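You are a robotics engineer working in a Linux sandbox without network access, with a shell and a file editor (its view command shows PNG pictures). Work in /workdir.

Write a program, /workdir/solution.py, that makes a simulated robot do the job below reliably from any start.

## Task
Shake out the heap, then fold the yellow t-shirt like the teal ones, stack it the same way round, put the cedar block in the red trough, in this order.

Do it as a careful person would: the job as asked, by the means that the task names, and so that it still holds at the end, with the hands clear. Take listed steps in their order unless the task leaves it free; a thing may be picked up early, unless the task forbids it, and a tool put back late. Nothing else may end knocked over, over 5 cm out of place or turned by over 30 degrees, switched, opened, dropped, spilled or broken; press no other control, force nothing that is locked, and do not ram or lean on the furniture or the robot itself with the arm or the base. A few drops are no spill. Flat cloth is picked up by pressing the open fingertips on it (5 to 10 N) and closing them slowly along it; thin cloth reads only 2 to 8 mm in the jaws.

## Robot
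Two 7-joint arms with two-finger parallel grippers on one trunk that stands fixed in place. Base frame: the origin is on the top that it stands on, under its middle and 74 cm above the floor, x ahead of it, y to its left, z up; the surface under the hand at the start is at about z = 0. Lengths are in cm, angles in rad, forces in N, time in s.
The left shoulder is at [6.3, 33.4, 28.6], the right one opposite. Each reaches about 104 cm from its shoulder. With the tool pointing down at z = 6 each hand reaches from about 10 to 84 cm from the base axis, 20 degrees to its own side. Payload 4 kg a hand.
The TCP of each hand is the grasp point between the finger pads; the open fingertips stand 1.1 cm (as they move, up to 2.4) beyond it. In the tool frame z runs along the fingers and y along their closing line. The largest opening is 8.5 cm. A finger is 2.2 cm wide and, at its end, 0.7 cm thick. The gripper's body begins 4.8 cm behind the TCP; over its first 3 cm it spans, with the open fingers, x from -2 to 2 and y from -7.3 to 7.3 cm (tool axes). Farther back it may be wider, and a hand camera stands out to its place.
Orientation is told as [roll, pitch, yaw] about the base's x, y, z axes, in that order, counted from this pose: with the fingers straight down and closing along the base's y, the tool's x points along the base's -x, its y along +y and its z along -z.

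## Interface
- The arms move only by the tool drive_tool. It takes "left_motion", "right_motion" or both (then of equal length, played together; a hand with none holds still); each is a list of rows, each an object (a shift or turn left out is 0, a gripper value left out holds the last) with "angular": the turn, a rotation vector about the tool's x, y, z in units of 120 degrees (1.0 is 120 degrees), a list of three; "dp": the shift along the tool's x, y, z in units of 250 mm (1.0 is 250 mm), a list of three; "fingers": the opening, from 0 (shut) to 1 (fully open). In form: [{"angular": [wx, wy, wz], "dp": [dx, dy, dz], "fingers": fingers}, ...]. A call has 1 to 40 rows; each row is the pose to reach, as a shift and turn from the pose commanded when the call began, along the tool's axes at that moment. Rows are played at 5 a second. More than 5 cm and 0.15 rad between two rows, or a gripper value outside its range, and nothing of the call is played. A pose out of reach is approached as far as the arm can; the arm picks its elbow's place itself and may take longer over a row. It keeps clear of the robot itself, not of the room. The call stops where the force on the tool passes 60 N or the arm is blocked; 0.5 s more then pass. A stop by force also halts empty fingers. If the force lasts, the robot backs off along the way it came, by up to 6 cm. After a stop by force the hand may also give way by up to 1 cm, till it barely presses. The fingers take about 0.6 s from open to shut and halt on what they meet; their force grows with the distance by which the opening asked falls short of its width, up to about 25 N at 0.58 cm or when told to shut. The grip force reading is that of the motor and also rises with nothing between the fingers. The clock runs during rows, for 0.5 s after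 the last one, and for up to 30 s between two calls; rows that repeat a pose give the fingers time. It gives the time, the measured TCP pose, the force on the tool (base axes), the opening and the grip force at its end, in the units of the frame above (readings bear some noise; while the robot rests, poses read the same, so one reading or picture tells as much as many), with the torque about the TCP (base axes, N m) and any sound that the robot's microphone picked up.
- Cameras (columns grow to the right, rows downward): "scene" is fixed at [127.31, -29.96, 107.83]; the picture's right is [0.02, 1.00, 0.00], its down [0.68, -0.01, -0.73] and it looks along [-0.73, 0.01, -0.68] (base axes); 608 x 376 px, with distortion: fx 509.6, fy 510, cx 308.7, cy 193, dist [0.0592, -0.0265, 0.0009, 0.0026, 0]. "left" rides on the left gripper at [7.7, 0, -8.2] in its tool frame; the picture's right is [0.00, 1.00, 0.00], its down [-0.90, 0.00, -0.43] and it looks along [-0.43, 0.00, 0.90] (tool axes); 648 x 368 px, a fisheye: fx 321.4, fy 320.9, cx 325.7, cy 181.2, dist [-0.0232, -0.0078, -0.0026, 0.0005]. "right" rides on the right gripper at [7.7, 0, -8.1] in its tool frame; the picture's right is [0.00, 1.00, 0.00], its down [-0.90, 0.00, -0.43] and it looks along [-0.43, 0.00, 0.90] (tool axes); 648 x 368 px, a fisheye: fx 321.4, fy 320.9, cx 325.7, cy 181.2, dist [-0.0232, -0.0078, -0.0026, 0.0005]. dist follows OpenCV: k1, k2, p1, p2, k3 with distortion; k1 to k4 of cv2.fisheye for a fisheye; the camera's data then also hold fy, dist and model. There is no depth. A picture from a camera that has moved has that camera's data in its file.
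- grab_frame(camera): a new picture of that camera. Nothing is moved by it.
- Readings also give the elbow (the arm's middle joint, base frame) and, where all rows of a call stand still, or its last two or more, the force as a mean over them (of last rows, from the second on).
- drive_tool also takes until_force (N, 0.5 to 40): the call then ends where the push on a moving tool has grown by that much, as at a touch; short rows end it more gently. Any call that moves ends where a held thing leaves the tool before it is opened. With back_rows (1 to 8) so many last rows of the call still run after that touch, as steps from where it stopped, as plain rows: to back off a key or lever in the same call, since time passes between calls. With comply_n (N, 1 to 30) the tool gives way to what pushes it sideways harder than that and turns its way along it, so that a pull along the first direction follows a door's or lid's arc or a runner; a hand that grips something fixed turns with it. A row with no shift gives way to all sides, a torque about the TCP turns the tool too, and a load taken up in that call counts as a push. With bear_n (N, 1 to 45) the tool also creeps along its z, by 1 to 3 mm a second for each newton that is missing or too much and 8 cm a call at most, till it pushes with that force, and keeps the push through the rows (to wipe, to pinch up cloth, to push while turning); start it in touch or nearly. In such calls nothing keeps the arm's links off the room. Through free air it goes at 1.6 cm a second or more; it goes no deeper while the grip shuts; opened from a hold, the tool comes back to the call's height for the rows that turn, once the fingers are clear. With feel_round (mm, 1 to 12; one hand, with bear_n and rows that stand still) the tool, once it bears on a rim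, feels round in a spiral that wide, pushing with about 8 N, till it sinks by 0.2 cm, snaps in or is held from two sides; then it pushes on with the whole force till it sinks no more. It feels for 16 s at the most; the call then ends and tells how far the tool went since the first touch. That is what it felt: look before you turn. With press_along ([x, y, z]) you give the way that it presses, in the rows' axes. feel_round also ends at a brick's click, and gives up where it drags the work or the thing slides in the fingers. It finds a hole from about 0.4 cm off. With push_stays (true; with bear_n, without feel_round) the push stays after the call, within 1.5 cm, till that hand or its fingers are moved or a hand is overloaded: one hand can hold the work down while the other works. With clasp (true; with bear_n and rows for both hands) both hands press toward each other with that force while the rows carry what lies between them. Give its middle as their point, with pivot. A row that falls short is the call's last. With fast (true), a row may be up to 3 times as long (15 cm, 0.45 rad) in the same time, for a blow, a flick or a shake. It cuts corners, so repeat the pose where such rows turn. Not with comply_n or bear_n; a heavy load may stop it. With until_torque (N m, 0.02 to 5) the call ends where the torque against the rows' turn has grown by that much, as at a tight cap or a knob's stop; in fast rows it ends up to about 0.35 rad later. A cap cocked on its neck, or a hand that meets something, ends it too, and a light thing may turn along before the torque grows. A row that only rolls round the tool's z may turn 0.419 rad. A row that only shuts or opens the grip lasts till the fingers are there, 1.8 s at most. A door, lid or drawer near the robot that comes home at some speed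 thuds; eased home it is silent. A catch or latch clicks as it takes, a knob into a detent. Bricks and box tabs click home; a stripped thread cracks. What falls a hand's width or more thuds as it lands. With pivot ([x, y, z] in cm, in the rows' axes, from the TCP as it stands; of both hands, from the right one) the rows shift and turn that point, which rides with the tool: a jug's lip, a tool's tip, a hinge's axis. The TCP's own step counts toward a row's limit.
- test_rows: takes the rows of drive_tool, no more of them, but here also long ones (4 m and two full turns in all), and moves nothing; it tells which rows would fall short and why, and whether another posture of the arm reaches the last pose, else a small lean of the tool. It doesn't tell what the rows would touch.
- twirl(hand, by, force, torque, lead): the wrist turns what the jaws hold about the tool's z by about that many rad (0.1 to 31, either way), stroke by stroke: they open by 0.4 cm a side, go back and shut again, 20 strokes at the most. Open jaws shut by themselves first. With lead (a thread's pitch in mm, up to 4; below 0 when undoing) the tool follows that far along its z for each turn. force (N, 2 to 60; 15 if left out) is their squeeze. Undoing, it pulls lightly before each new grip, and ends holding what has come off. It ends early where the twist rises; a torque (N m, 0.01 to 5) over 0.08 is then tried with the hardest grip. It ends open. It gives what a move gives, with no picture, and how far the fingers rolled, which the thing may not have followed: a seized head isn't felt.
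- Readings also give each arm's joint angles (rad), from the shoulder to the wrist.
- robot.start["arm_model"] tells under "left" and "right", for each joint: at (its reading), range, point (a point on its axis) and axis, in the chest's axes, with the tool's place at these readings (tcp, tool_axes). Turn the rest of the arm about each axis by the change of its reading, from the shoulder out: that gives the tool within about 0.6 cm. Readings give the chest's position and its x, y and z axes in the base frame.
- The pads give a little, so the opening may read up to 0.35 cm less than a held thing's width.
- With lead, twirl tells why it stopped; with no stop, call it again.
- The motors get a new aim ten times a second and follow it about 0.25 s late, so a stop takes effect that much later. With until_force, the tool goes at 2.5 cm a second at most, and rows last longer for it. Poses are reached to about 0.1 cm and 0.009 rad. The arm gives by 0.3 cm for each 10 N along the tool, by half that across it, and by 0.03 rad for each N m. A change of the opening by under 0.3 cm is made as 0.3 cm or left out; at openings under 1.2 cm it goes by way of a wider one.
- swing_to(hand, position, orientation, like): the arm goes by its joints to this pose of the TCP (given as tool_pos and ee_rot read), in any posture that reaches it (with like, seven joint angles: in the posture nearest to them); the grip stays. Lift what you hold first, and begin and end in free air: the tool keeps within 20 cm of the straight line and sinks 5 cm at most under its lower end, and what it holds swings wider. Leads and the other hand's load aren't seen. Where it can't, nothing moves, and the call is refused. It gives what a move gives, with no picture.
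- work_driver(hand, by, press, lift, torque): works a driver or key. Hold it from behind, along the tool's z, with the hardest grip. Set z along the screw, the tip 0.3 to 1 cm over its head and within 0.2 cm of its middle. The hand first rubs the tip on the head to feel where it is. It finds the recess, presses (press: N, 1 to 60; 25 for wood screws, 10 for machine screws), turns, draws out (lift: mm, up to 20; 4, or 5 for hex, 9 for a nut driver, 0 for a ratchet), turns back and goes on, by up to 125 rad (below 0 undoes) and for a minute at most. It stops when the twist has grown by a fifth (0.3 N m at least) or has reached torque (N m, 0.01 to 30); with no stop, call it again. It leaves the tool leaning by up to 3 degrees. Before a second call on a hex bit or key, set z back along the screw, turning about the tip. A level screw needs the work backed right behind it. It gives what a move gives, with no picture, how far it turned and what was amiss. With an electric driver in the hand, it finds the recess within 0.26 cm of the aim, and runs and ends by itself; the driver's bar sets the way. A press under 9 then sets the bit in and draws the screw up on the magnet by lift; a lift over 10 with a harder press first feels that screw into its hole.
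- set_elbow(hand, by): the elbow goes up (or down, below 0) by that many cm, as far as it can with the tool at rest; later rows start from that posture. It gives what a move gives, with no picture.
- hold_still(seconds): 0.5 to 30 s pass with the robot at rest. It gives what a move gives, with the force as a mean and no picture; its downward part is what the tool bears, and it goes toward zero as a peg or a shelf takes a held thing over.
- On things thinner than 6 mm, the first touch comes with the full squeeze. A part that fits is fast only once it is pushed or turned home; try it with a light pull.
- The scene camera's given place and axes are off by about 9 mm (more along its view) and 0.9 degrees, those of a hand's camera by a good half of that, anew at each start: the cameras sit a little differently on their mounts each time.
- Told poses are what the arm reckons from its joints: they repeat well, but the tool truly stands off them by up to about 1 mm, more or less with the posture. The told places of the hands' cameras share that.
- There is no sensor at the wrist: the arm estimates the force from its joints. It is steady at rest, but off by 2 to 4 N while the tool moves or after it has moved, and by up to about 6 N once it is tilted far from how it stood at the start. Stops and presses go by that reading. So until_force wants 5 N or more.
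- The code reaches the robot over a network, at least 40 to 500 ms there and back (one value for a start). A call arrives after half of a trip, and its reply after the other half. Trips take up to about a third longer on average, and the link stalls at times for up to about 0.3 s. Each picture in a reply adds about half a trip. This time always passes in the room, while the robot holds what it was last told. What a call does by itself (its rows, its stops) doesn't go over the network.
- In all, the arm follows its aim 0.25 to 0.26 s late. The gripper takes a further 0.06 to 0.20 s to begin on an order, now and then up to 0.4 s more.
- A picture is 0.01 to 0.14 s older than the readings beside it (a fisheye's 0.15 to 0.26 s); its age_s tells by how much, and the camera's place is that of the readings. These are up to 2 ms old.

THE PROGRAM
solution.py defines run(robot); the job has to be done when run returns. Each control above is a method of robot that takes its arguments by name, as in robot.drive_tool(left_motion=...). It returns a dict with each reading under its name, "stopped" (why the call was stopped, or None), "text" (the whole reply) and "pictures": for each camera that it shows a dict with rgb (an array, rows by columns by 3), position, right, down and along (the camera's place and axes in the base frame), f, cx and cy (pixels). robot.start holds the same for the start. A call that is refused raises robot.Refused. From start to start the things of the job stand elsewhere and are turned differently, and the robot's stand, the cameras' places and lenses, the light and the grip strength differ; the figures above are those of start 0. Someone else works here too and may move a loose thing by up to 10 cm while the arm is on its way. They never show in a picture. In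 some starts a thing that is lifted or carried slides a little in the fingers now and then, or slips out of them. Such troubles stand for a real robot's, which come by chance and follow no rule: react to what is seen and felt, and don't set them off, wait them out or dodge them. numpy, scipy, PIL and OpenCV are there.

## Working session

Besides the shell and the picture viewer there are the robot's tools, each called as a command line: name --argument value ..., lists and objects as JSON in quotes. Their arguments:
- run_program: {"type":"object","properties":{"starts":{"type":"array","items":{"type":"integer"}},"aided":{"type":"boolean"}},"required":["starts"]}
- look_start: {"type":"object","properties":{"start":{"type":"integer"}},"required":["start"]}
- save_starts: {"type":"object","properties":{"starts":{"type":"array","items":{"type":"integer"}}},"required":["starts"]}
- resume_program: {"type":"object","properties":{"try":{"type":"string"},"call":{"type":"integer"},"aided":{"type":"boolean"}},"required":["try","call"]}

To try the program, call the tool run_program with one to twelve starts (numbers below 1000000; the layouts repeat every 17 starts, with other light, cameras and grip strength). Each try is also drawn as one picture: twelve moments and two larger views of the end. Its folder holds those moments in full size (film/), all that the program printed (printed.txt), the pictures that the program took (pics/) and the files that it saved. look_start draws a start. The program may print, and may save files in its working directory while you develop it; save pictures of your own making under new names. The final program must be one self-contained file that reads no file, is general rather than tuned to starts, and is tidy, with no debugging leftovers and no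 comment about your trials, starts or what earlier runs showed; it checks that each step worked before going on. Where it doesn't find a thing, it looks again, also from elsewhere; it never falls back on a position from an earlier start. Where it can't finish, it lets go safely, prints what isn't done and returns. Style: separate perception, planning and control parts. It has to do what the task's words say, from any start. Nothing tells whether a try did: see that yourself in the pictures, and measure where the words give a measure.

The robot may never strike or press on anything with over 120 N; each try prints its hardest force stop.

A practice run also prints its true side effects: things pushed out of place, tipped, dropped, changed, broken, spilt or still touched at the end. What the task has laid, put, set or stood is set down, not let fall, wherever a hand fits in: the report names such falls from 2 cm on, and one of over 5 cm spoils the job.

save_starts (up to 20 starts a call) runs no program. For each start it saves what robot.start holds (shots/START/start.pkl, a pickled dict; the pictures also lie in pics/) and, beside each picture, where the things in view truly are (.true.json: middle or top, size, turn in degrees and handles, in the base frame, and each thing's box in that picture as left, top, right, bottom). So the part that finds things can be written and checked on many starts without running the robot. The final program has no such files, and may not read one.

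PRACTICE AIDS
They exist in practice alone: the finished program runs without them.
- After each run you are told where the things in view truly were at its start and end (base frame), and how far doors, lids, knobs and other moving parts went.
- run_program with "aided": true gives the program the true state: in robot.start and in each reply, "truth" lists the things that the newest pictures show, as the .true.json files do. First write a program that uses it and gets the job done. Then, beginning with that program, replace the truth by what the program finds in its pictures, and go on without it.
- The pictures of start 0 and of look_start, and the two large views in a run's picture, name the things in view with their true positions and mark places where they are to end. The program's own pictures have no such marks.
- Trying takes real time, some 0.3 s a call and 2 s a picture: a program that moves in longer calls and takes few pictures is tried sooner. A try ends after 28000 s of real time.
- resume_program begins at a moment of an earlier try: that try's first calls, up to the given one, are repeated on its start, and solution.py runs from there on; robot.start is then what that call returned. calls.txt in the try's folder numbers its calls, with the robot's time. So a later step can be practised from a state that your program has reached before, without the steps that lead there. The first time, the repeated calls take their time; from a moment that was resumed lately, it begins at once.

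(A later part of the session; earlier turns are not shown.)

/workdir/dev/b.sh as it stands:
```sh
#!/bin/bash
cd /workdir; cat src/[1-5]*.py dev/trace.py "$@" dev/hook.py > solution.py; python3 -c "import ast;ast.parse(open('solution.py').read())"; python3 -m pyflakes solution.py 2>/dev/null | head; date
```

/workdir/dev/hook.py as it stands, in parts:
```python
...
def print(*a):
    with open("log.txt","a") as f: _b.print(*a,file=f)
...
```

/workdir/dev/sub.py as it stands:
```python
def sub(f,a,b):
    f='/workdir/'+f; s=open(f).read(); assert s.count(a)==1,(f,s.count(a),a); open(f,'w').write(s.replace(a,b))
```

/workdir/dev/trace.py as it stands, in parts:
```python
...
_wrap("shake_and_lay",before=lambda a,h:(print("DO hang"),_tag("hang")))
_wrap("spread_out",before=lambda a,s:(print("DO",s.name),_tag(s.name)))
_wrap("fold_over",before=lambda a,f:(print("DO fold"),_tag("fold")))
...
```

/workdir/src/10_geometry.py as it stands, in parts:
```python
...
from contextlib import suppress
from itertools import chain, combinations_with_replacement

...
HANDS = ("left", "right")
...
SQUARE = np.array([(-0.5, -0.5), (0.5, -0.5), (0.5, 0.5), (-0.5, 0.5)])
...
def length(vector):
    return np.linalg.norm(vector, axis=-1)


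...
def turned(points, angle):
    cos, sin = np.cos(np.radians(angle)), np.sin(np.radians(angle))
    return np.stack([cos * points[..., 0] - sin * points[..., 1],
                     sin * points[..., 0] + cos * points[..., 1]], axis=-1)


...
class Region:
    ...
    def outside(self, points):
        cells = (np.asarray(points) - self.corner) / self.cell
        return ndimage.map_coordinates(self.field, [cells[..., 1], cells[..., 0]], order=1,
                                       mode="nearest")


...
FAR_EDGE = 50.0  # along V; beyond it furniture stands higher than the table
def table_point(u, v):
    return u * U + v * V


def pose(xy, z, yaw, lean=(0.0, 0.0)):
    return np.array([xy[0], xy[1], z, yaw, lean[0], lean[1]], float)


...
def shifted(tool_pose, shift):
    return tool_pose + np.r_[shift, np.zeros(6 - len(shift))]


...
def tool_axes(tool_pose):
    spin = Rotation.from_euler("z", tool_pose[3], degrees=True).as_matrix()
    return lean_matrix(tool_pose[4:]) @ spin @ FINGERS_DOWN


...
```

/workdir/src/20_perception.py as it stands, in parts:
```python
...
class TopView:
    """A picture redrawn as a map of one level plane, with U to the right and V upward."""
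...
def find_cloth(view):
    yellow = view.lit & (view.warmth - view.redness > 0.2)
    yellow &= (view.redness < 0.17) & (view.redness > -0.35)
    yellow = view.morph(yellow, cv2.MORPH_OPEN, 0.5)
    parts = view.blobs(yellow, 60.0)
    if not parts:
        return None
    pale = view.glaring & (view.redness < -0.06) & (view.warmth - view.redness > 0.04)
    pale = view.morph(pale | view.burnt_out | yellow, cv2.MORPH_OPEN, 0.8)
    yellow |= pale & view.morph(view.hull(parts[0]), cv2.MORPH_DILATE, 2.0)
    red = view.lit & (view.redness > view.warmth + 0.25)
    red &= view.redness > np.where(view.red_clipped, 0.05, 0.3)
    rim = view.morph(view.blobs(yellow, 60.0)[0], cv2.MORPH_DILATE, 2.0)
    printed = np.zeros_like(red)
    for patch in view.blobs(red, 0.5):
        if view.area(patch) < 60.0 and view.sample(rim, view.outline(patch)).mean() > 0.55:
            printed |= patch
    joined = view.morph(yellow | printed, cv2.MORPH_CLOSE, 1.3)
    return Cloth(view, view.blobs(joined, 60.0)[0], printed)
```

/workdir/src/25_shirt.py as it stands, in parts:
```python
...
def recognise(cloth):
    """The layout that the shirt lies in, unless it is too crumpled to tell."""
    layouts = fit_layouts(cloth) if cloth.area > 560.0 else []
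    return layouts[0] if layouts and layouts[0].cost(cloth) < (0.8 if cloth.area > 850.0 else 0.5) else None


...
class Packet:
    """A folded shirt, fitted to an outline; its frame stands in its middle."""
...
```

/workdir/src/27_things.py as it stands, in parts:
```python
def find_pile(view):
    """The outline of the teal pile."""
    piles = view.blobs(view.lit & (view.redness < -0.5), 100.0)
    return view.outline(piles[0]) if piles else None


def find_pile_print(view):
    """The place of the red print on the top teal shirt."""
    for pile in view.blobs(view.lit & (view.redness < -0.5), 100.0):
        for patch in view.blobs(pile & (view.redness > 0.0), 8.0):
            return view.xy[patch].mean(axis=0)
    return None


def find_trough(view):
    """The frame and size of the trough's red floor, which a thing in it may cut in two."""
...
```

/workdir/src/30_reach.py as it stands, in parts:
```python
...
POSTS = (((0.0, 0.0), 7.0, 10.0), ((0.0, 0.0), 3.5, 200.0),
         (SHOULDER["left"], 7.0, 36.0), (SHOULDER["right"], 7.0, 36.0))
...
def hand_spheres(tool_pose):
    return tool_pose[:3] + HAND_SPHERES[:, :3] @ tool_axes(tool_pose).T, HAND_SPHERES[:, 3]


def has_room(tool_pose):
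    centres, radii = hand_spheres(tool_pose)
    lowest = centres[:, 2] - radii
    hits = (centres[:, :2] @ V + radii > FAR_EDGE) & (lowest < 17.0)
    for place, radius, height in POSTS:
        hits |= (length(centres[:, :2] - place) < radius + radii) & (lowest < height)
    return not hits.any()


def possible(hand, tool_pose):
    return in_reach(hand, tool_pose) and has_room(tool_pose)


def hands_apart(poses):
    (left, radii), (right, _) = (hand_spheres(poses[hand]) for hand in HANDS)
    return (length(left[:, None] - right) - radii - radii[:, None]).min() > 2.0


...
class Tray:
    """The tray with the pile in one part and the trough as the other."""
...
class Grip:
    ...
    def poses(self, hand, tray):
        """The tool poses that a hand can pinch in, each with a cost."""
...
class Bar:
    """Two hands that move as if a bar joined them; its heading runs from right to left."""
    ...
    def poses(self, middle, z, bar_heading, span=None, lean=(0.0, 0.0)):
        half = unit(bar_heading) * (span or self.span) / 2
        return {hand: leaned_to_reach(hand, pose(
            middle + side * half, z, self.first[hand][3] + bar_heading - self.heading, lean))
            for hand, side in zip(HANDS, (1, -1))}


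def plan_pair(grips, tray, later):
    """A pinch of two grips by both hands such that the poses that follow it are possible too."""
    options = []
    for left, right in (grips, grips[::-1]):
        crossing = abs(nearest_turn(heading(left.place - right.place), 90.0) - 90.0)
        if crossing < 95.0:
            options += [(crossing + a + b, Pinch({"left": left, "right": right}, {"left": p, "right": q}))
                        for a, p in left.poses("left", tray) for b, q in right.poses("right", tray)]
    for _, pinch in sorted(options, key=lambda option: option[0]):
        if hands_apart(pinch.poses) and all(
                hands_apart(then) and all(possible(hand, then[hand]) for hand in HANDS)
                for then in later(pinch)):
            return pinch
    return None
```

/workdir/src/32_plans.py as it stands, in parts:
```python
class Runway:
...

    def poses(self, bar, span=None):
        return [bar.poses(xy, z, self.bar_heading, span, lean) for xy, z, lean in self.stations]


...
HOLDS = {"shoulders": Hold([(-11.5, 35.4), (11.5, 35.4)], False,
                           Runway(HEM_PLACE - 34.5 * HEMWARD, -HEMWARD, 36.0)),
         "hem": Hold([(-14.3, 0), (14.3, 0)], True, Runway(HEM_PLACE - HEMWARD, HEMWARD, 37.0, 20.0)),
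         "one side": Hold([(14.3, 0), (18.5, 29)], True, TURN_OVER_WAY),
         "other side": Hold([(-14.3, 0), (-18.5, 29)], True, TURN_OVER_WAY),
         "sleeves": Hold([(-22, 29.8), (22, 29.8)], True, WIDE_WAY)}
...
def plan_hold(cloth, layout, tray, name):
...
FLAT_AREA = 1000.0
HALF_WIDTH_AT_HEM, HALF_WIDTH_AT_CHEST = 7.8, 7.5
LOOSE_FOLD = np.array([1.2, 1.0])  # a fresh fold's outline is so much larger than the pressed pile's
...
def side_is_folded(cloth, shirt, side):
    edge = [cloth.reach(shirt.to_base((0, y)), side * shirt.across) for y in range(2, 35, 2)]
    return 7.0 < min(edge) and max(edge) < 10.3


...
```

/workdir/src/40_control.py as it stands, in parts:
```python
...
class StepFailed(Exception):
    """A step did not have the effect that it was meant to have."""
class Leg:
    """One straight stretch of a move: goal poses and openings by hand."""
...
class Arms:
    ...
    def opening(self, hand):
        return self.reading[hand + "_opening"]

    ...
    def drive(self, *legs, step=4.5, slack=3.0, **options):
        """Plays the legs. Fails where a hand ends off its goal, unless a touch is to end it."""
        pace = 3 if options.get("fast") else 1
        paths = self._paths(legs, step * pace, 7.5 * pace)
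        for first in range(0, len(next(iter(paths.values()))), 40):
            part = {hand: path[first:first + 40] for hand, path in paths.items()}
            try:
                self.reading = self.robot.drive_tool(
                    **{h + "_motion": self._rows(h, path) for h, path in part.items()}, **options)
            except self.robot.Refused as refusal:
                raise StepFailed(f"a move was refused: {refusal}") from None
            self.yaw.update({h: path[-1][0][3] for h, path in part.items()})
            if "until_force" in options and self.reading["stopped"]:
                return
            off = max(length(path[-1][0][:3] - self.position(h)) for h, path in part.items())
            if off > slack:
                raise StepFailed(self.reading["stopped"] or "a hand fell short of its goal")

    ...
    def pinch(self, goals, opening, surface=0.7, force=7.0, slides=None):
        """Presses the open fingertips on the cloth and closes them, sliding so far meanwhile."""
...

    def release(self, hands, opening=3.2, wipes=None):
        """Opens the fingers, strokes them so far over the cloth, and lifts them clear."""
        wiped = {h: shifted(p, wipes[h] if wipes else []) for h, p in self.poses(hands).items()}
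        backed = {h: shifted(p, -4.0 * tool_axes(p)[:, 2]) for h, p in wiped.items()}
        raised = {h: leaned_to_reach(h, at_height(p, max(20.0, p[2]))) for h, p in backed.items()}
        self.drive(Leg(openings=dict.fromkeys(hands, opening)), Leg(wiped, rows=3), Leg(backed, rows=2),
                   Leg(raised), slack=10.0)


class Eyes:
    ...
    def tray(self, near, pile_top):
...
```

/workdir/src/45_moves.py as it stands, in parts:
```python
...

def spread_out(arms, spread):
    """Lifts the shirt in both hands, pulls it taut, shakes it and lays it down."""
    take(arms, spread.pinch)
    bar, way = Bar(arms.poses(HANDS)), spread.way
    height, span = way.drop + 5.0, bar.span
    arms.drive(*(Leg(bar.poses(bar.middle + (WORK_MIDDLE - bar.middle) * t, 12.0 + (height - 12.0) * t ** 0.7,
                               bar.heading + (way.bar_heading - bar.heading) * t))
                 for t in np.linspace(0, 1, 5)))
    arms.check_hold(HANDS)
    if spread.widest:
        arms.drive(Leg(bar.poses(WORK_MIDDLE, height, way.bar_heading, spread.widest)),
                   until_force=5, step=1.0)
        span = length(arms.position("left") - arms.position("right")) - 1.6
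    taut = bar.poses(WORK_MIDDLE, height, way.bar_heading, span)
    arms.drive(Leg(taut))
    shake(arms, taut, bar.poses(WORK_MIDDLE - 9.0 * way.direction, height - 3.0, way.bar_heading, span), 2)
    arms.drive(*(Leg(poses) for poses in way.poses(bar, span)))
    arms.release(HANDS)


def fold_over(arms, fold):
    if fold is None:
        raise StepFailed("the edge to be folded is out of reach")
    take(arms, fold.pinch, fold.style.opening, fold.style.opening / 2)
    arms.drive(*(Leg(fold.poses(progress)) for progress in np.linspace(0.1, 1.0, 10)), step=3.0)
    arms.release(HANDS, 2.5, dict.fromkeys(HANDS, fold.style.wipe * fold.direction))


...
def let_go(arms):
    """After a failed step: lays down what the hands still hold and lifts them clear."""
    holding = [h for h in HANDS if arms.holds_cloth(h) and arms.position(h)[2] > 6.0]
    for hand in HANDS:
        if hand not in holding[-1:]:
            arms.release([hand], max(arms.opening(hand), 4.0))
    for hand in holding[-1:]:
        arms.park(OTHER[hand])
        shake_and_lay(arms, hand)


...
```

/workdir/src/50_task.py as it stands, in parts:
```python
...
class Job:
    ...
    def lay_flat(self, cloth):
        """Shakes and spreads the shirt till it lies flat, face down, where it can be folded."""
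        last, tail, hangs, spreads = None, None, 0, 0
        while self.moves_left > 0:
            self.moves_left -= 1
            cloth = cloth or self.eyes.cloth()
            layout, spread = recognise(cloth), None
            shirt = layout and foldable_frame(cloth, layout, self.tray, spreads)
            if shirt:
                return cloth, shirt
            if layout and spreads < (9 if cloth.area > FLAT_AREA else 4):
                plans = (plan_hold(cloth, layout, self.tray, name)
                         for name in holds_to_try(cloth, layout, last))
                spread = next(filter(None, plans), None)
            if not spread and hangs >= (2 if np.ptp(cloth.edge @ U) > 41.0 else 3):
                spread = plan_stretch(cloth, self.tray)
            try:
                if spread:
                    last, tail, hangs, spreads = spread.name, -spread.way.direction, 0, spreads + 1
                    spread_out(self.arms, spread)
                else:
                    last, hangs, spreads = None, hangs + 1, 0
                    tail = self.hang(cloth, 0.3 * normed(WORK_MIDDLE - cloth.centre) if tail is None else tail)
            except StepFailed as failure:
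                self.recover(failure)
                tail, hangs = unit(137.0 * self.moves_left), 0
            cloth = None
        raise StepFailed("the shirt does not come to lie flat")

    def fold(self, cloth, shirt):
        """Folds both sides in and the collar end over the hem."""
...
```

View /workdir/dev/m0.png

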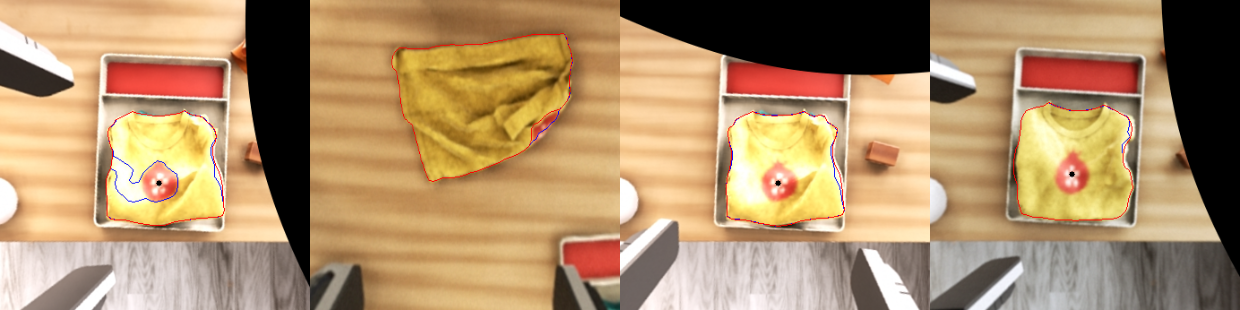

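```bash
cd /workdir; python3 - <<'E'
import sys; sys.path.insert(0,'dev')
from sub import sub
sub('src/20_perception.py','.mean() > 0.55:','.mean() > 0.5:')
sub('src/10_geometry.py','from itertools import chain, combinations_with_replacement','from itertools import chain, combinations_with_replacement, product')
sub('src/30_reach.py','''def has_room(tool_pose):
    centres, radii = hand_spheres(tool_pose)
    lowest = centres[:, 2] - radii
    hits = (centres[:, :2] @ V + radii > FAR_EDGE) & (lowest < 17.0)
    for place, radius, height in POSTS:
        hits |= (length(centres[:, :2] - place) < radius + radii) & (lowest < height)
    return not hits.any()
''','''def overstep(tool_pose):
    """How far the low parts of a hand reach beyond the table's far edge."""
    centres, radii = hand_spheres(tool_pose)
    return (centres[:, :2] @ V + radii)[centres[:, 2] - radii < 17.0].max(initial=0.0) - FAR_EDGE


def kept_clear(tool_pose, margin):
    return shifted(tool_pose, -max(overstep(tool_pose) + margin, 0.0) * V)


def has_room(tool_pose):
    centres, radii = hand_spheres(tool_pose)
    return overstep(tool_pose) <= 0.0 and not any(
        ((length(centres[:, :2] - place) < radius + radii) & (centres[:, 2] - radii < height)).any()
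        for place, radius, height in POSTS)
''')
sub('src/30_reach.py','''def hands_apart(poses):
    (left, radii), (right, _) = (hand_spheres(poses[hand]) for hand in HANDS)
    return (length(left[:, None] - right) - radii - radii[:, None]).min() > 2.0
''','''def both_possible(poses):
    (left, radii), (right, _) = (hand_spheres(poses[hand]) for hand in HANDS)
    gap = (length(left[:, None] - right) - radii - radii[:, None]).min()
    return gap > 2.0 and all(possible(hand, poses[hand]) for hand in HANDS)
''')
sub('src/30_reach.py','''        if hands_apart(pinch.poses) and all(
                hands_apart(then) and all(possible(hand, then[hand]) for hand in HANDS)
                for then in later(pinch)):
''','''        if both_possible(pinch.poses) and all(map(both_possible, later(pinch))):
''')
sub('src/32_plans.py','''    def poses(self, bar, span=None):
        return [bar.poses(xy, z, self.bar_heading, span, lean) for xy, z, lean in self.stations]
''','''    def poses(self, bar, span=None, shift=0.0):
        return [bar.poses(xy + shift, z, self.bar_heading, span, lean) for xy, z, lean in self.stations]

    def free_poses(self, bar, span, tray):
        """The poses, with as little shift and slack as it takes to keep both hands clear."""
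        shifts = np.arange(-9.0, 9.1, 1.5)
        for u, v, slack in sorted(product(shifts, shifts, (0, 2, 4, 8, 14)),
                                  key=lambda change: length(change[:2]) + 2.0 * change[2]):
            stations = self.poses(bar, span - slack, table_point(u, v))
            room = tray.region.outside([p[:2] for poses in stations[1:] for p in poses.values()])
            if room.min() > 2.5 and all(map(both_possible, stations)):
                return stations
        return None
''')
sub('src/45_moves.py','''def spread_out(arms, spread):''','''def spread_out(arms, spread, tray):''')
sub('src/45_moves.py','''    arms.drive(*(Leg(poses) for poses in way.poses(bar, span)))
''','''    descent = way.free_poses(bar, span, tray)
    if descent is None:
        raise StepFailed("there is no room to lay the shirt down")
    arms.drive(*(Leg(poses) for poses in descent))
''')
sub('src/50_task.py','spread_out(self.arms, spread)','spread_out(self.arms, spread, self.tray)')
sub('dev/trace.py','lambda a,s:(print("DO",s.name)','lambda a,s,t:(print("DO",s.name)')
sub('src/45_moves.py','''            arms.release([hand], max(arms.opening(hand), 4.0))''','''            arms.release([hand], max(arms.opening(hand), 4.0), margin=4.0)''')
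sub('src/40_control.py','''    def release(self, hands, opening=3.2, wipes=None):
        """Opens the fingers, strokes them so far over the cloth, and lifts them clear."""
        wiped = {h: shifted(p, wipes[h] if wipes else []) for h, p in self.poses(hands).items()}
        backed = {h: shifted(p, -4.0 * tool_axes(p)[:, 2]) for h, p in wiped.items()}
''','''    def release(self, hands, opening=3.2, wipe=(), margin=0.0):
        """Opens the fingers, strokes them so far over the cloth, and lifts them clear."""
        wiped = {h: kept_clear(shifted(p, wipe), margin) for h, p in self.poses(hands).items()}
        backed = {h: kept_clear(shifted(p, -4.0 * tool_axes(p)[:, 2]), margin) for h, p in wiped.items()}
''')
sub('src/45_moves.py','dict.fromkeys(HANDS, fold.style.wipe * fold.direction))','fold.style.wipe * fold.direction)')
sub('src/40_control.py','''        for first in range(0, len(next(iter(paths.values()))), 40):''','''        for hand, path in paths.items():
            if max(overstep(goal) for goal, _ in path) > max(overstep(self.pose(hand)), 0.0) + 1.0:
                raise StepFailed("a move would come too near the furniture")
        for first in range(0, len(next(iter(paths.values()))), 40):''')
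sub('src/32_plans.py','HALF_WIDTH_AT_HEM, HALF_WIDTH_AT_CHEST = 7.8, 7.5','HALF_WIDTH_AT_HEM, HALF_WIDTH_AT_CHEST = 7.5, 7.3')
sub('src/32_plans.py','return 7.0 < min(edge) and max(edge) < 10.3','return 6.3 < min(edge) and max(edge) < 10.3')
E
grep -n hands_apart src/*.py dev/*.py
grep -h "^PLACE" runs/01[49]*/log.txt runs/020*/log.txt | awk '{print $NF}' | tr '\n' ' '
python3 - <<'E'
import glob,json,pickle,numpy as np
for f in sorted(glob.glob('/workdir/src/[123]*.py')): exec(open(f).read())
for d in sorted(glob.glob('runs/0[12][90]_*')):
    fs=sorted(glob.glob(d+'/s*_tray.pkl'))
    if not fs: continue
    D=pickle.load(open(fs[0],'rb')); S=pickle.load(open(glob.glob(d+'/s01*')[0],'rb'))
    T=[t for t in D['truth'] if 'teal' in t['name']]; B=[t for t in S['truth'] if 'board' in t['name']]
    l=[l for l in open(d+'/log.txt') if l.startswith('PACKET')][0].split()[3]
    print(d[5:],l,[t.get('turn',t.get('turn_deg')) for t in T], [ {k:v for k,v in b.items() if k not in('name','box')} for b in B][:1] if d.endswith(('17','18')) else [round(float(np.array(b['centre'][:2])@V),1) for b in B])
print(T[0])
E
```

```text
1.6 2.7 0.9 0.6 -0.3 -0.2 1.5 1.9 0.1 0.8 0.9 1.5 4.9 5.6 5.4 -6.0 -5.4 1.4 2.2 1.6 1.5 -1.5 -1.7 -1.0 -0.5 5.8 5.4 5.5 2.7 2.9 0.2 -1.4 -1.7 -0.9 -0.3 3.5 4.2 1.9 2.6 2.6 2.0 6.0 3.7 3.4 3.3 3.3 2.8 2.6 0.7 1.1 -1.4 -0.6 019_start1 48.9 [None, None] []
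019_start10 42.2 [None, None] []
019_start11 45.3 [None, None] []
019_start13 45.0 [None, None] []
019_start14 58.4 [None, None] []
019_start15 42.5 [None, None] []
019_start16 46.8 [None, None] [70.0]
019_start2 42.1 [None, None] []
019_start3 48.0 [None, None] [70.0]
019_start6 49.6 [None, None] []
019_start7 43.1 [None, None] []
019_start8 48.5 [None, None] []
020_start17 40.8 [None, None] []
020_start18 48.7 [None, None] []
020_start19 41.7 [None, None] []
020_start20 47.9 [None, None] []
020_start21 52.9 [None, None] []
020_start22 43.1 [None, None] []
020_start24 43.7 [None, None] []
020_start26 46.6 [None, None] []
020_start29 46.9 [None, None] []
020_start31 58.9 [None, None] []
020_start32 42.2 [None, None] []
020_start33 46.5 [None, None] []
{'name': 'folded teal t-shirt', 'centre': [31.5, -50.5, 3.4], 'size': [18.0, 19.9, 2.0], 'yaw': -43.0, 'tilt': 0, 'foot_top_z': [2.4, 4.5]}
```

```bash
cd /workdir; python3 - <<'E'
import glob,json,pickle,numpy as np,time
for f in sorted(glob.glob('/workdir/src/[123]*.py')): exec(open(f).read())
for d in sorted(glob.glob('runs/0[12][490]_*')):
    fs=sorted(glob.glob(d+'/s*_tray.pkl'))
    if not fs: continue
    D=pickle.load(open(fs[0],'rb')); B=None
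    for f in sorted(glob.glob(d+'/s*.pkl'))[12:20]:
        B=B or [t for t in pickle.load(open(f,'rb'))['truth'] or [] if 'board' in t['name']]
    T=[t for t in D['truth'] if 'teal' in t['name']]; tr=[t for t in D['truth'] if 'tray' in t['name']][0]
    l=float([l for l in open(d+'/log.txt') if l.startswith('PACKET')][0].split()[3])
    cs=lambda t:np.array(t['centre'][:2])+turned(SQUARE*t['size'][:2],t['yaw'])
    c=cs(tr); k=np.argmax(c@V-c@U)
    pl=[x.split()[-1] for x in open(d+'/log.txt') if x.startswith('PLACE')]
    print(d[5:],round(l-90-max(T,key=lambda t:t['centre'][2])['yaw'],1),B and np.round(np.sort(cs(B[0])@V)[:2],1),'tray corner',round(c[k]@U,1),round(c[k]@V,1),pl[-1:])
# descent with the span of the failed try
D=pickle.load(open(glob.glob('runs/020_start17/s*_tray.pkl')[0],'rb')); v=TopView(D['cam'],(34.5,-46.8),30,3.7)
o,m=find_pile(v),find_pile_print(v); tray=Tray(Packet(o,o.mean(0)-m),4.5,*find_trough(TopView(D['cam'],(34.5,-46.8),34,1.1)))
C=find_cloth(TopView(pickle.load(open('runs/020_start17/s14_right_hang.pkl','rb'))['cam'],table_point(27,23),(42,34),.7))
sp=plan_hold(C,recognise(C),tray,'hem'); bar=Bar(sp.pinch.poses)
for name,way in [(n,h.way) for n,h in HOLDS.items()]:
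  for span in (27,33.5,40,48.4):
    t=time.time(); r=way.free_poses(bar,span,tray); n=way.poses(bar,span)
    print(name,span,round(overstep(n[-1]['left']),1),r and [(round(p[:2]@U),round(p[:2]@V)) for p in r[-1].values()],[(round(p[:2]@U),round(p[:2]@V)) for p in n[-1].values()],round(time.time()-t,1))
E
```

```text
014_start0 -0.6 [] tray corner 46.9 12.7 []
014_start1 -0.2 [] tray corner 44.2 9.5 []
014_start12 -0.2 [] tray corner 48.1 7.3 []
014_start14 -0.6 [] tray corner 40.9 8.4 []
014_start2 -0.2 [] tray corner 46.7 11.7 []
014_start4 -0.4 [] tray corner 44.1 8.0 []
014_start5 -1.1 [] tray corner 48.5 8.4 []
014_start7 -0.4 [] tray corner 46.7 9.8 []
014_start9 -0.2 [] tray corner 47.0 11.1 []
019_start1 -0.1 [51. 51.] tray corner 44.2 9.5 ['2.7']
019_start10 -0.8 [] tray corner 47.1 8.7 ['0.6']
019_start11 -0.7 [] tray corner 47.3 10.3 ['-0.2']
019_start13 -1.0 [] tray corner 47.1 10.0 ['1.9']
019_start14 -0.6 [] tray corner 40.9 8.4 ['0.8']
019_start15 -0.5 [] tray corner 45.8 9.5 ['1.5']
019_start16 -0.2 [] tray corner 45.3 6.7 ['2.2']
019_start2 0.1 [] tray corner 46.7 11.7 ['1.5']
019_start3 0.0 [] tray corner 44.6 8.6 ['-1.7']
019_start6 -0.4 [] tray corner 44.9 9.6 ['-0.5']
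019_start7 -0.9 [] tray corner 46.7 9.8 ['2.9']
019_start8 -0.5 [] tray corner 46.1 9.3 ['-0.3']
020_start17 -0.2 [] tray corner 46.9 12.7 []
020_start18 -0.3 [] tray corner 44.2 9.5 ['4.2']
020_start19 -0.3 [] tray corner 46.7 11.7 []
020_start20 -0.1 [] tray corner 44.6 8.6 ['2.6']
020_start21 -0.1 [51. 51.] tray corner 44.1 8.0 ['2.0']
020_start22 -0.9 [51. 51.] tray corner 48.5 8.4 ['3.7']
020_start24 -0.3 [] tray corner 46.7 9.8 ['3.3']
020_start26 -0.4 [51. 51.] tray corner 47.0 11.1 ['2.6']
020_start29 -0.1 [] tray corner 48.1 7.3 ['1.1']
020_start31 -0.1 [] tray corner 40.9 8.4 []
020_start32 -0.8 [] tray corner 45.8 9.5 ['-0.6']
020_start33 -0.5 [] tray corner 45.2 6.7 []
shoulders 27 -13.0 [(7, 30), (17, 5)] [(7, 30), (17, 5)] 0.0
shoulders 33.5 -10.0 [(6, 33), (18, 2)] [(6, 33), (18, 2)] 0.0
shoulders 40 -6.9 [(5, 36), (19, -1)] [(5, 36), (19, -1)] 0.0
shoulders 48.4 -3.0 [(4, 40), (20, -5)] [(4, 40), (20, -5)] 0.0
hem 27 -0.9 [(39, 42), (48, 16)] [(39, 42), (48, 16)] 0.0
hem 33.5 2.2 [(32, 39), (43, 7)] [(38, 45), (49, 13)] 0.2
hem 40 5.2 [(29, 42), (43, 4)] [(37, 48), (50, 10)] 0.2
hem 48.4 9.2 [(27, 42), (42, -2)] [(35, 52), (52, 6)] 0.4
one side 27 -0.2 [(14, 37), (40, 40)] [(14, 39), (40, 41)] 0.0
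one side 33.5 -0.5 [(10, 37), (44, 40)] [(10, 39), (44, 41)] 0.0
one side 40 -0.8 [(7, 37), (47, 40)] [(7, 38), (47, 42)] 0.0
one side 48.4 -1.0 [(6, 36), (54, 41)] [(3, 38), (51, 42)] 0.0
other side 27 -0.2 [(14, 37), (40, 40)] [(14, 39), (40, 41)] 0.0
other side 33.5 -0.5 [(10, 37), (44, 40)] [(10, 39), (44, 41)] 0.0
other side 40 -0.8 [(7, 37), (47, 40)] [(7, 38), (47, 42)] 0.0
other side 48.4 -1.0 [(6, 36), (54, 41)] [(3, 38), (51, 42)] 0.0
sleeves 27 -1.5 [(17, 38), (44, 38)] [(17, 38), (44, 38)] 0.0
sleeves 33.5 -1.5 [(13, 38), (47, 38)] [(13, 38), (47, 38)] 0.0
sleeves 40 -1.5 [(10, 38), (50, 38)] [(10, 38), (50, 38)] 0.0
sleeves 48.4 -1.5 [(9, 38), (57, 38)] [(6, 38), (54, 38)] 0.0
```

```bash
cd /workdir; dev/b.sh
```

```text
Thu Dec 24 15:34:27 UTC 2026
```

run_program --starts '[100,101,102,103,104,105,106,107,108,109,110,111]' --aided false

```text
start 100: the program ran to its end; ended at 496 s after 169 calls; force stops 0; side effects: none; picture: runs/021_start100/film.png
truly, at the start (base frame, cm): yellow t-shirt middle [11.1, -18.0, 3.5], its own corners (two of the hem, then the upper outer ends) [[15.8, -10.2, 1.5], [9.0, -15.2, 0.2], [1.0, -17.8, 0.1], [20.2, -21.5, 0.4]], the middle of its top edge [7.9, -26.9, 0.4], 22% lying open; cedar block middle [48.5, -63.0, 1.2], turned 169.0 degrees; red trough top [44.3, -37.3, 0.4], turned -48.0 degrees; folded teal t-shirt middle [32.3, -48.4, 3.4], turned -47.0 degrees; folded teal t-shirt middle [32.3, -47.7, 1.4], turned -50.0 degrees; drawer tray middle [35.2, -45.3, 0.9], turned -48.0 degrees; orange napkin middle [69.7, -45.9, 1.8], its own corners [[69.0, -43.9, 0.1], [78.8, -40.4, 0.1], [62.8, -51.3, 4.0], [59.1, -54.5, 0.1]], 22% lying open
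truly, at the end (base frame, cm): yellow t-shirt middle [31.7, -48.7, 5.7], its own corners (two of the hem, then the upper outer ends) [[32.9, -42.0, 5.4], [38.4, -46.5, 5.2], [34.1, -51.7, 5.5], [35.3, -47.2, 5.3]], the middle of its top edge [38.9, -42.3, 4.6], 28% lying open; cedar block middle [44.4, -37.3, 1.6], turned -49.0 degrees; red trough top [44.3, -37.3, 0.4], turned -48.0 degrees; folded teal t-shirt middle [32.3, -48.4, 3.4], turned -47.0 degrees; drawer tray middle [35.2, -45.3, 0.9], turned -48.0 degrees; folded teal t-shirt middle [32.3, -47.7, 1.4], turned -50.0 degrees; orange napkin middle [69.7, -45.9, 1.8], its own corners [[69.0, -43.9, 0.1], [78.8, -40.4, 0.1], [62.8, -51.3, 4.0], [59.1, -54.5, 0.1]], 22% lying open

start 101: the program ran to its end; ended at 530 s after 157 calls; force stops 0; side effects: none; picture: runs/021_start101/film.png
truly, at the start (base frame, cm): yellow t-shirt middle [9.9, -18.3, 3.0], its own corners (two of the hem, then the upper outer ends) [[12.6, -13.1, 0.2], [17.9, -17.0, 0.2], [15.9, -23.7, 0.2], [6.3, -18.2, 0.1]], the middle of its top edge [13.7, -21.8, 3.8], 21% lying open; cedar block middle [55.8, -59.3, 1.2], turned 170.0 degrees; red trough top [42.7, -38.4, 0.4], turned -44.0 degrees; folded teal t-shirt middle [31.5, -50.5, 3.4], turned -43.0 degrees; drawer tray middle [34.3, -47.1, 0.9], turned -44.0 degrees; folded teal t-shirt middle [31.6, -49.7, 1.4], turned -45.0 degrees; orange napkin middle [69.7, -45.9, 1.8], its own corners [[69.0, -43.9, 0.1], [78.8, -40.4, 0.1], [62.8, -51.3, 4.0], [59.1, -54.5, 0.1]], 22% lying open
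truly, at the end (base frame, cm): yellow t-shirt middle [30.6, -51.4, 5.5], its own corners (two of the hem, then the upper outer ends) [[33.1, -42.2, 4.6], [40.2, -51.9, 5.3], [31.3, -53.8, 5.0], [34.8, -53.0, 5.8]], the middle of its top edge [38.2, -44.2, 4.6], 29% lying open; cedar block middle [42.7, -38.5, 1.6], turned -44.0 degrees; red trough top [42.7, -38.4, 0.4], turned -44.0 degrees; folded teal t-shirt middle [31.5, -50.5, 3.4], turned -43.0 degrees; drawer tray middle [34.3, -47.1, 0.9], turned -44.0 degrees; folded teal t-shirt middle [31.6, -49.7, 1.4], turned -45.0 degrees; orange napkin middle [69.7, -45.9, 1.8], its own corners [[69.0, -43.9, 0.1], [78.8, -40.4, 0.1], [62.8, -51.3, 4.0], [59.1, -54.5, 0.1]], 22% lying open

start 102: the program ran to its end; ended at 472 s after 167 calls; force stops 0; side effects: none; picture: runs/021_start102/film.png
truly, at the start (base frame, cm): yellow t-shirt middle [9.9, -18.3, 3.0], its own corners (two of the hem, then the upper outer ends) [[12.6, -13.1, 0.2], [17.9, -17.0, 0.2], [15.9, -23.7, 0.2], [6.3, -18.2, 0.1]], the middle of its top edge [13.7, -21.8, 3.8], 21% lying open; cedar block middle [54.4, -55.9, 1.2], turned 173.0 degrees; red trough top [46.8, -35.9, 0.4], turned -50.0 degrees; folded teal t-shirt middle [34.6, -46.7, 3.4], turned -49.0 degrees; folded teal t-shirt middle [34.6, -46.0, 1.4], turned -51.0 degrees; drawer tray middle [37.6, -43.7, 0.9], turned -50.0 degrees; orange napkin middle [69.7, -45.9, 1.8], its own corners [[69.0, -43.9, 0.1], [78.8, -40.4, 0.1], [62.8, -51.3, 4.0], [59.1, -54.5, 0.1]], 22% lying open
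truly, at the end (base frame, cm): yellow t-shirt middle [33.6, -47.8, 5.6], its own corners (two of the hem, then the upper outer ends) [[37.0, -39.0, 5.9], [41.4, -45.7, 5.4], [34.8, -45.4, 5.4], [34.5, -51.6, 5.8]], the middle of its top edge [40.7, -40.4, 4.6], 27% lying open; cedar block middle [47.1, -35.7, 1.6], turned -140.0 degrees; red trough top [46.8, -35.9, 0.4], turned -50.0 degrees; folded teal t-shirt middle [34.6, -46.7, 3.4], turned -49.0 degrees; drawer tray middle [37.6, -43.7, 0.9], turned -50.0 degrees; folded teal t-shirt middle [34.6, -46.0, 1.4], turned -51.0 degrees; orange napkin middle [69.7, -45.9, 1.8], its own corners [[69.0, -43.9, 0.1], [78.8, -40.4, 0.1], [62.8, -51.3, 4.0], [59.1, -54.5, 0.1]], 22% lying open

start 103: the program ran to its end; ended at 686 s after 225 calls; force stops 0; side effects: none; picture: runs/021_start103/film.png
truly, at the start (base frame, cm): yellow t-shirt middle [11.1, -18.0, 3.5], its own corners (two of the hem, then the upper outer ends) [[15.8, -10.2, 1.5], [9.0, -15.2, 0.2], [1.0, -17.8, 0.1], [20.2, -21.5, 0.4]], the middle of its top edge [7.9, -26.9, 0.4], 22% lying open; cedar block middle [55.5, -59.1, 1.2], turned 116.0 degrees; red trough top [44.3, -35.5, 0.4], turned -42.0 degrees; folded teal t-shirt middle [33.6, -48.0, 3.4], turned -41.0 degrees; folded teal t-shirt middle [33.6, -47.1, 1.4], turned -43.0 degrees; drawer tray middle [36.2, -44.5, 0.9], turned -42.0 degrees
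truly, at the end (base frame, cm): yellow t-shirt middle [33.3, -48.9, 5.7], its own corners (two of the hem, then the upper outer ends) [[36.6, -42.2, 5.9], [39.3, -46.9, 5.3], [36.7, -50.4, 5.6], [34.4, -49.3, 5.4]], the middle of its top edge [39.8, -41.0, 4.6], 28% lying open; cedar block middle [44.4, -35.6, 1.6], turned 138.0 degrees; red trough top [44.3, -35.5, 0.4], turned -42.0 degrees; folded teal t-shirt middle [33.6, -48.0, 3.4], turned -41.0 degrees; drawer tray middle [36.2, -44.5, 0.9], turned -42.0 degrees; folded teal t-shirt middle [33.6, -47.1, 1.4], turned -43.0 degrees; orange napkin middle [69.7, -45.9, 1.8], its own corners [[69.0, -43.9, 0.1], [78.8, -40.4, 0.1], [62.8, -51.3, 4.0], [59.1, -54.5, 0.1]], 22% lying open

start 104: the program ran to its end; ended at 605 s after 209 calls; force stops 0; side effects: none; picture: runs/021_start104/film.png
truly, at the start (base frame, cm): yellow t-shirt middle [9.9, -18.3, 3.0], its own corners (two of the hem, then the upper outer ends) [[12.6, -13.1, 0.2], [17.9, -17.0, 0.2], [15.9, -23.7, 0.2], [6.3, -18.2, 0.1]], the middle of its top edge [13.7, -21.8, 3.8], 21% lying open; cedar block middle [48.9, -64.8, 1.2], turned 130.0 degrees; red trough top [46.2, -36.3, 0.4], turned -49.0 degrees; folded teal t-shirt middle [34.1, -47.4, 3.4], turned -48.0 degrees; folded teal t-shirt middle [34.2, -46.7, 1.4], turned -50.0 degrees; drawer tray middle [37.1, -44.3, 0.9], turned -49.0 degrees
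truly, at the end (base frame, cm): yellow t-shirt middle [33.2, -48.5, 5.6], its own corners (two of the hem, then the upper outer ends) [[35.9, -39.9, 5.2], [41.0, -46.7, 5.2], [35.3, -45.8, 5.0], [37.3, -50.7, 6.0]], the middle of its top edge [40.8, -42.0, 4.6], 27% lying open; cedar block middle [45.7, -36.7, 1.6], turned -50.0 degrees; red trough top [46.2, -36.3, 0.4], turned -49.0 degrees; folded teal t-shirt middle [34.1, -47.4, 3.4], turned -48.0 degrees; drawer tray middle [37.1, -44.3, 0.9], turned -49.0 degrees; folded teal t-shirt middle [34.2, -46.7, 1.4], turned -50.0 degrees; orange napkin middle [69.7, -45.9, 1.8], its own corners [[69.0, -43.9, 0.1], [78.8, -40.4, 0.1], [62.8, -51.3, 4.0], [59.1, -54.5, 0.1]], 22% lying open

start 105: the program ran to its end; ended at 794 s after 281 calls; force stops 0; side effects: none; picture: runs/021_start105/film.png
truly, at the start (base frame, cm): yellow t-shirt middle [9.9, -18.3, 3.0], its own corners (two of the hem, then the upper outer ends) [[12.6, -13.1, 0.2], [17.9, -17.0, 0.2], [15.9, -23.7, 0.2], [6.3, -18.2, 0.1]], the middle of its top edge [13.7, -21.8, 3.8], 21% lying open; cedar block middle [54.1, -59.8, 1.2], turned 126.0 degrees; red trough top [43.7, -36.4, 0.4], turned -43.0 degrees; folded teal t-shirt middle [32.8, -48.7, 3.4], turned -42.0 degrees; folded teal t-shirt middle [32.9, -47.9, 1.4], turned -44.0 degrees; drawer tray middle [35.5, -45.3, 0.9], turned -43.0 degrees; orange napkin middle [69.7, -45.9, 1.8], its own corners [[69.0, -43.9, 0.1], [78.8, -40.4, 0.1], [62.8, -51.3, 4.0], [59.1, -54.5, 0.1]], 22% lying open
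truly, at the end (base frame, cm): yellow t-shirt middle [32.0, -49.7, 5.6], its own corners (two of the hem, then the upper outer ends) [[34.6, -41.4, 4.9], [38.3, -49.2, 5.7], [32.0, -51.5, 5.9], [33.6, -49.6, 5.9]], the middle of its top edge [39.3, -42.5, 4.6], 29% lying open; cedar block middle [43.9, -36.3, 1.6], turned 136.0 degrees; red trough top [43.7, -36.4, 0.4], turned -43.0 degrees; folded teal t-shirt middle [32.8, -48.7, 3.4], turned -42.0 degrees; drawer tray middle [35.5, -45.3, 0.9], turned -43.0 degrees; folded teal t-shirt middle [32.9, -47.9, 1.4], turned -44.0 degrees; orange napkin middle [69.7, -45.9, 1.8], its own corners [[69.0, -43.9, 0.1], [78.8, -40.4, 0.1], [62.8, -51.3, 4.0], [59.1, -54.5, 0.1]], 22% lying open

start 106: the program ran to its end; ended at 772 s after 258 calls; force stops 0; side effects: none; picture: runs/021_start106/film.png
truly, at the start (base frame, cm): yellow t-shirt middle [9.9, -18.3, 3.0], its own corners (two of the hem, then the upper outer ends) [[12.6, -13.1, 0.2], [17.9, -17.0, 0.2], [15.9, -23.7, 0.2], [6.3, -18.2, 0.1]], the middle of its top edge [13.7, -21.8, 3.8], 21% lying open; cedar block middle [53.6, -62.2, 1.2], turned 120.0 degrees; red trough top [43.8, -36.0, 0.4], turned -38.0 degrees; folded teal t-shirt middle [34.1, -49.1, 3.4], turned -37.0 degrees; folded teal t-shirt middle [33.8, -48.1, 1.4], turned -39.0 degrees; drawer tray middle [36.4, -45.5, 0.9], turned -38.0 degrees
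truly, at the end (base frame, cm): yellow t-shirt middle [33.7, -50.3, 5.7], its own corners (two of the hem, then the upper outer ends) [[35.2, -41.2, 4.9], [42.4, -48.9, 5.1], [39.5, -55.1, 6.0], [28.9, -48.4, 5.4]], the middle of its top edge [40.2, -42.1, 4.6], 28% lying open; cedar block middle [44.0, -35.8, 1.6], turned 142.0 degrees; red trough top [43.8, -36.0, 0.4], turned -38.0 degrees; folded teal t-shirt middle [34.1, -49.1, 3.4], turned -37.0 degrees; drawer tray middle [36.4, -45.5, 0.9], turned -38.0 degrees; folded teal t-shirt middle [33.8, -48.1, 1.4], turned -39.0 degrees; orange napkin middle [69.7, -45.9, 1.8], its own corners [[69.0, -43.9, 0.1], [78.8, -40.4, 0.1], [62.8, -51.3, 4.0], [59.1, -54.5, 0.1]], 22% lying open

start 107: the program ran to its end; ended at 495 s after 159 calls; force stops 0; side effects: none; picture: runs/021_start107/film.png
truly, at the start (base frame, cm): yellow t-shirt middle [9.9, -18.3, 3.0], its own corners (two of the hem, then the upper outer ends) [[12.6, -13.1, 0.2], [17.9, -17.0, 0.2], [15.9, -23.7, 0.2], [6.3, -18.2, 0.1]], the middle of its top edge [13.7, -21.8, 3.8], 21% lying open; cedar block middle [48.4, -62.6, 1.2], turned 120.0 degrees; red trough top [45.6, -39.9, 0.4], turned -47.0 degrees; folded teal t-shirt middle [33.8, -51.2, 3.4], turned -46.0 degrees; folded teal t-shirt middle [33.9, -50.5, 1.4], turned -49.0 degrees; drawer tray middle [36.7, -48.0, 0.9], turned -47.0 degrees; creased napkin middle [81.8, 16.8, 14.0], its own corners [[101.6, 16.4, 14.0], [83.7, 35.4, 14.0], [64.0, 17.6, 14.2], [81.8, -1.3, 14.0]], 100% lying open; ironing board middle [74.3, 24.7, -30.1], turned 135.0 degrees; orange napkin middle [69.7, -45.9, 1.8], its own corners [[69.0, -43.9, 0.1], [78.8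, -40.4, 0.1], [62.8, -51.3, 4.0], [59.1, -54.5, 0.1]], 22% lying open
truly, at the end (base frame, cm): yellow t-shirt middle [32.7, -51.9, 5.6], its own corners (two of the hem, then the upper outer ends) [[34.6, -44.8, 5.5], [38.2, -51.2, 5.7], [36.5, -51.3, 4.9], [35.7, -54.6, 5.9]], the middle of its top edge [41.0, -44.4, 4.7], 28% lying open; cedar block middle [45.5, -40.0, 1.6], turned -138.0 degrees; red trough top [45.6, -39.9, 0.4], turned -47.0 degrees; folded teal t-shirt middle [33.8, -51.2, 3.4], turned -46.0 degrees; drawer tray middle [36.7, -48.0, 0.9], turned -47.0 degrees; folded teal t-shirt middle [33.9, -50.5, 1.4], turned -49.0 degrees; orange napkin middle [69.7, -45.9, 1.8], its own corners [[69.0, -43.9, 0.1], [78.8, -40.4, 0.1], [62.8, -51.3, 4.0], [59.1, -54.5, 0.1]], 22% lying open

start 108: the program ran to its end; ended at 810 s after 285 calls; force stops 0; side effects: none; picture: runs/021_start108/film.png
truly, at the start (base frame, cm): yellow t-shirt middle [11.1, -18.0, 3.5], its own corners (two of the hem, then the upper outer ends) [[15.8, -10.2, 1.5], [9.0, -15.2, 0.2], [1.0, -17.8, 0.1], [20.2, -21.5, 0.4]], the middle of its top edge [7.9, -26.9, 0.4], 22% lying open; cedar block middle [52.7, -61.9, 1.2], turned 128.0 degrees; red trough top [45.0, -35.8, 0.4], turned -41.0 degrees; folded teal t-shirt middle [34.5, -48.4, 3.4], turned -40.0 degrees; folded teal t-shirt middle [34.4, -47.5, 1.4], turned -42.0 degrees; drawer tray middle [37.1, -44.9, 0.9], turned -41.0 degrees
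truly, at the end (base frame, cm): yellow t-shirt middle [34.3, -49.5, 5.6], its own corners (two of the hem, then the upper outer ends) [[34.8, -40.0, 4.9], [41.6, -46.0, 5.3], [38.7, -54.4, 5.4], [39.2, -50.0, 6.7]], the middle of its top edge [40.5, -41.6, 4.6], 27% lying open; cedar block middle [44.9, -36.0, 1.6], turned 139.0 degrees; red trough top [45.0, -35.8, 0.4], turned -41.0 degrees; folded teal t-shirt middle [34.5, -48.4, 3.4], turned -40.0 degrees; drawer tray middle [37.1, -44.9, 0.9], turned -41.0 degrees; folded teal t-shirt middle [34.4, -47.5, 1.4], turned -42.0 degrees; orange napkin middle [69.7, -45.9, 1.8], its own corners [[69.0, -43.9, 0.1], [78.8, -40.4, 0.1], [62.8, -51.3, 4.0], [59.1, -54.5, 0.1]], 22% lying open

start 109: the program ran to its end; ended at 507 s after 159 calls; force stops 0; side effects: none; picture: runs/021_start109/film.png
truly, at the start (base frame, cm): yellow t-shirt middle [11.1, -18.0, 3.5], its own corners (two of the hem, then the upper outer ends) [[15.8, -10.2, 1.5], [9.0, -15.2, 0.2], [1.0, -17.8, 0.1], [20.2, -21.5, 0.4]], the middle of its top edge [7.9, -26.9, 0.4], 22% lying open; cedar block middle [56.2, -59.7, 1.2], turned 103.0 degrees; red trough top [45.3, -37.7, 0.4], turned -47.0 degrees; folded teal t-shirt middle [33.5, -49.0, 3.4], turned -46.0 degrees; folded teal t-shirt middle [33.5, -48.3, 1.4], turned -49.0 degrees; drawer tray middle [36.4, -45.8, 0.9], turned -47.0 degrees; orange napkin middle [69.7, -45.9, 1.8], its own corners [[69.0, -43.9, 0.1], [78.8, -40.4, 0.1], [62.8, -51.3, 4.0], [59.1, -54.5, 0.1]], 22% lying open
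truly, at the end (base frame, cm): yellow t-shirt middle [32.5, -49.9, 5.6], its own corners (two of the hem, then the upper outer ends) [[36.3, -43.0, 5.2], [40.3, -47.5, 5.3], [31.8, -48.1, 5.0], [31.3, -51.4, 5.4]], the middle of its top edge [40.1, -42.2, 4.6], 28% lying open; cedar block middle [45.3, -37.7, 1.6], turned 133.0 degrees; red trough top [45.3, -37.7, 0.4], turned -47.0 degrees; folded teal t-shirt middle [33.5, -49.0, 3.4], turned -46.0 degrees; drawer tray middle [36.4, -45.8, 0.9], turned -47.0 degrees; folded teal t-shirt middle [33.5, -48.3, 1.4], turned -49.0 degrees; orange napkin middle [69.7, -45.9, 1.8], its own corners [[69.0, -43.9, 0.1], [78.8, -40.4, 0.1], [62.8, -51.3, 4.0], [59.1, -54.5, 0.1]], 22% lying open

start 110: the program ran to its end; ended at 576 s after 204 calls; force stops 0; side effects: none; picture: runs/021_start110/film.png
truly, at the start (base frame, cm): yellow t-shirt middle [11.1, -18.0, 3.5], its own corners (two of the hem, then the upper outer ends) [[15.8, -10.2, 1.5], [9.0, -15.2, 0.2], [1.0, -17.8, 0.1], [20.2, -21.5, 0.4]], the middle of its top edge [7.9, -26.9, 0.4], 22% lying open; cedar block middle [48.7, -59.4, 1.2], turned 110.0 degrees; red trough top [45.5, -36.9, 0.4], turned -42.0 degrees; folded teal t-shirt middle [34.8, -49.3, 3.4], turned -41.0 degrees; folded teal t-shirt middle [34.7, -48.5, 1.4], turned -43.0 degrees; drawer tray middle [37.4, -45.9, 0.9], turned -42.0 degrees; orange napkin middle [69.7, -45.9, 1.8], its own corners [[69.0, -43.9, 0.1], [78.8, -40.4, 0.1], [62.8, -51.3, 4.0], [59.1, -54.5, 0.1]], 22% lying open
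truly, at the end (base frame, cm): yellow t-shirt middle [34.4, -50.7, 5.8], its own corners (two of the hem, then the upper outer ends) [[36.3, -43.1, 5.1], [44.5, -47.9, 5.4], [31.7, -54.8, 5.0], [36.6, -49.5, 5.2]], the middle of its top edge [41.6, -44.0, 5.6], 27% lying open; cedar block middle [45.4, -36.9, 1.6], turned -132.0 degrees; red trough top [45.5, -36.9, 0.4], turned -42.0 degrees; folded teal t-shirt middle [34.8, -49.3, 3.4], turned -41.0 degrees; drawer tray middle [37.4, -45.9, 0.9], turned -42.0 degrees; folded teal t-shirt middle [34.7, -48.5, 1.4], turned -43.0 degrees; orange napkin middle [69.7, -45.9, 1.8], its own corners [[69.0, -43.9, 0.1], [78.8, -40.4, 0.1], [62.8, -51.3, 4.0], [59.1, -54.5, 0.1]], 22% lying open

start 111: the program ran to its end; ended at 393 s after 132 calls; force stops 0; side effects: none; picture: runs/021_start111/film.png
truly, at the start (base frame, cm): yellow t-shirt middle [9.9, -18.3, 3.0], its own corners (two of the hem, then the upper outer ends) [[12.6, -13.1, 0.2], [17.9, -17.0, 0.2], [15.9, -23.7, 0.2], [6.3, -18.2, 0.1]], the middle of its top edge [13.7, -21.8, 3.8], 21% lying open; cedar block middle [51.1, -63.8, 1.2], turned 111.0 degrees; red trough top [47.0, -36.4, 0.4], turned -44.0 degrees; folded teal t-shirt middle [35.9, -48.5, 3.4], turned -43.0 degrees; folded teal t-shirt middle [36.0, -47.7, 1.4], turned -45.0 degrees; drawer tray middle [38.6, -45.2, 0.9], turned -44.0 degrees; creased napkin middle [81.8, 16.8, 14.0], its own corners [[101.6, 16.4, 14.0], [83.7, 35.4, 14.0], [64.0, 17.6, 14.2], [81.8, -1.3, 14.0]], 100% lying open; orange napkin middle [69.7, -45.9, 1.8], its own corners [[69.0, -43.9, 0.1], [78.8, -40.4, 0.1], [62.8, -51.3, 4.0], [59.1, -54.5, 0.1]], 22% lying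 open; ironing board middle [74.3, 24.7, -30.1], turned 135.0 degrees
truly, at the end (base frame, cm): yellow t-shirt middle [35.0, -49.3, 5.6], its own corners (two of the hem, then the upper outer ends) [[36.4, -42.4, 5.4], [41.5, -46.9, 5.2], [35.2, -45.9, 5.1], [36.3, -50.8, 5.4]], the middle of its top edge [41.7, -41.4, 4.6], 29% lying open; cedar block middle [46.9, -36.6, 1.6], turned 136.0 degrees; red trough top [47.0, -36.4, 0.4], turned -44.0 degrees; folded teal t-shirt middle [35.9, -48.5, 3.4], turned -43.0 degrees; drawer tray middle [38.6, -45.2, 0.9], turned -44.0 degrees; folded teal t-shirt middle [36.0, -47.7, 1.4], turned -45.0 degrees; orange napkin middle [69.7, -45.9, 1.8], its own corners [[69.0, -43.9, 0.1], [78.8, -40.4, 0.1], [62.8, -51.3, 4.0], [59.1, -54.5, 0.1]], 22% lying open
```

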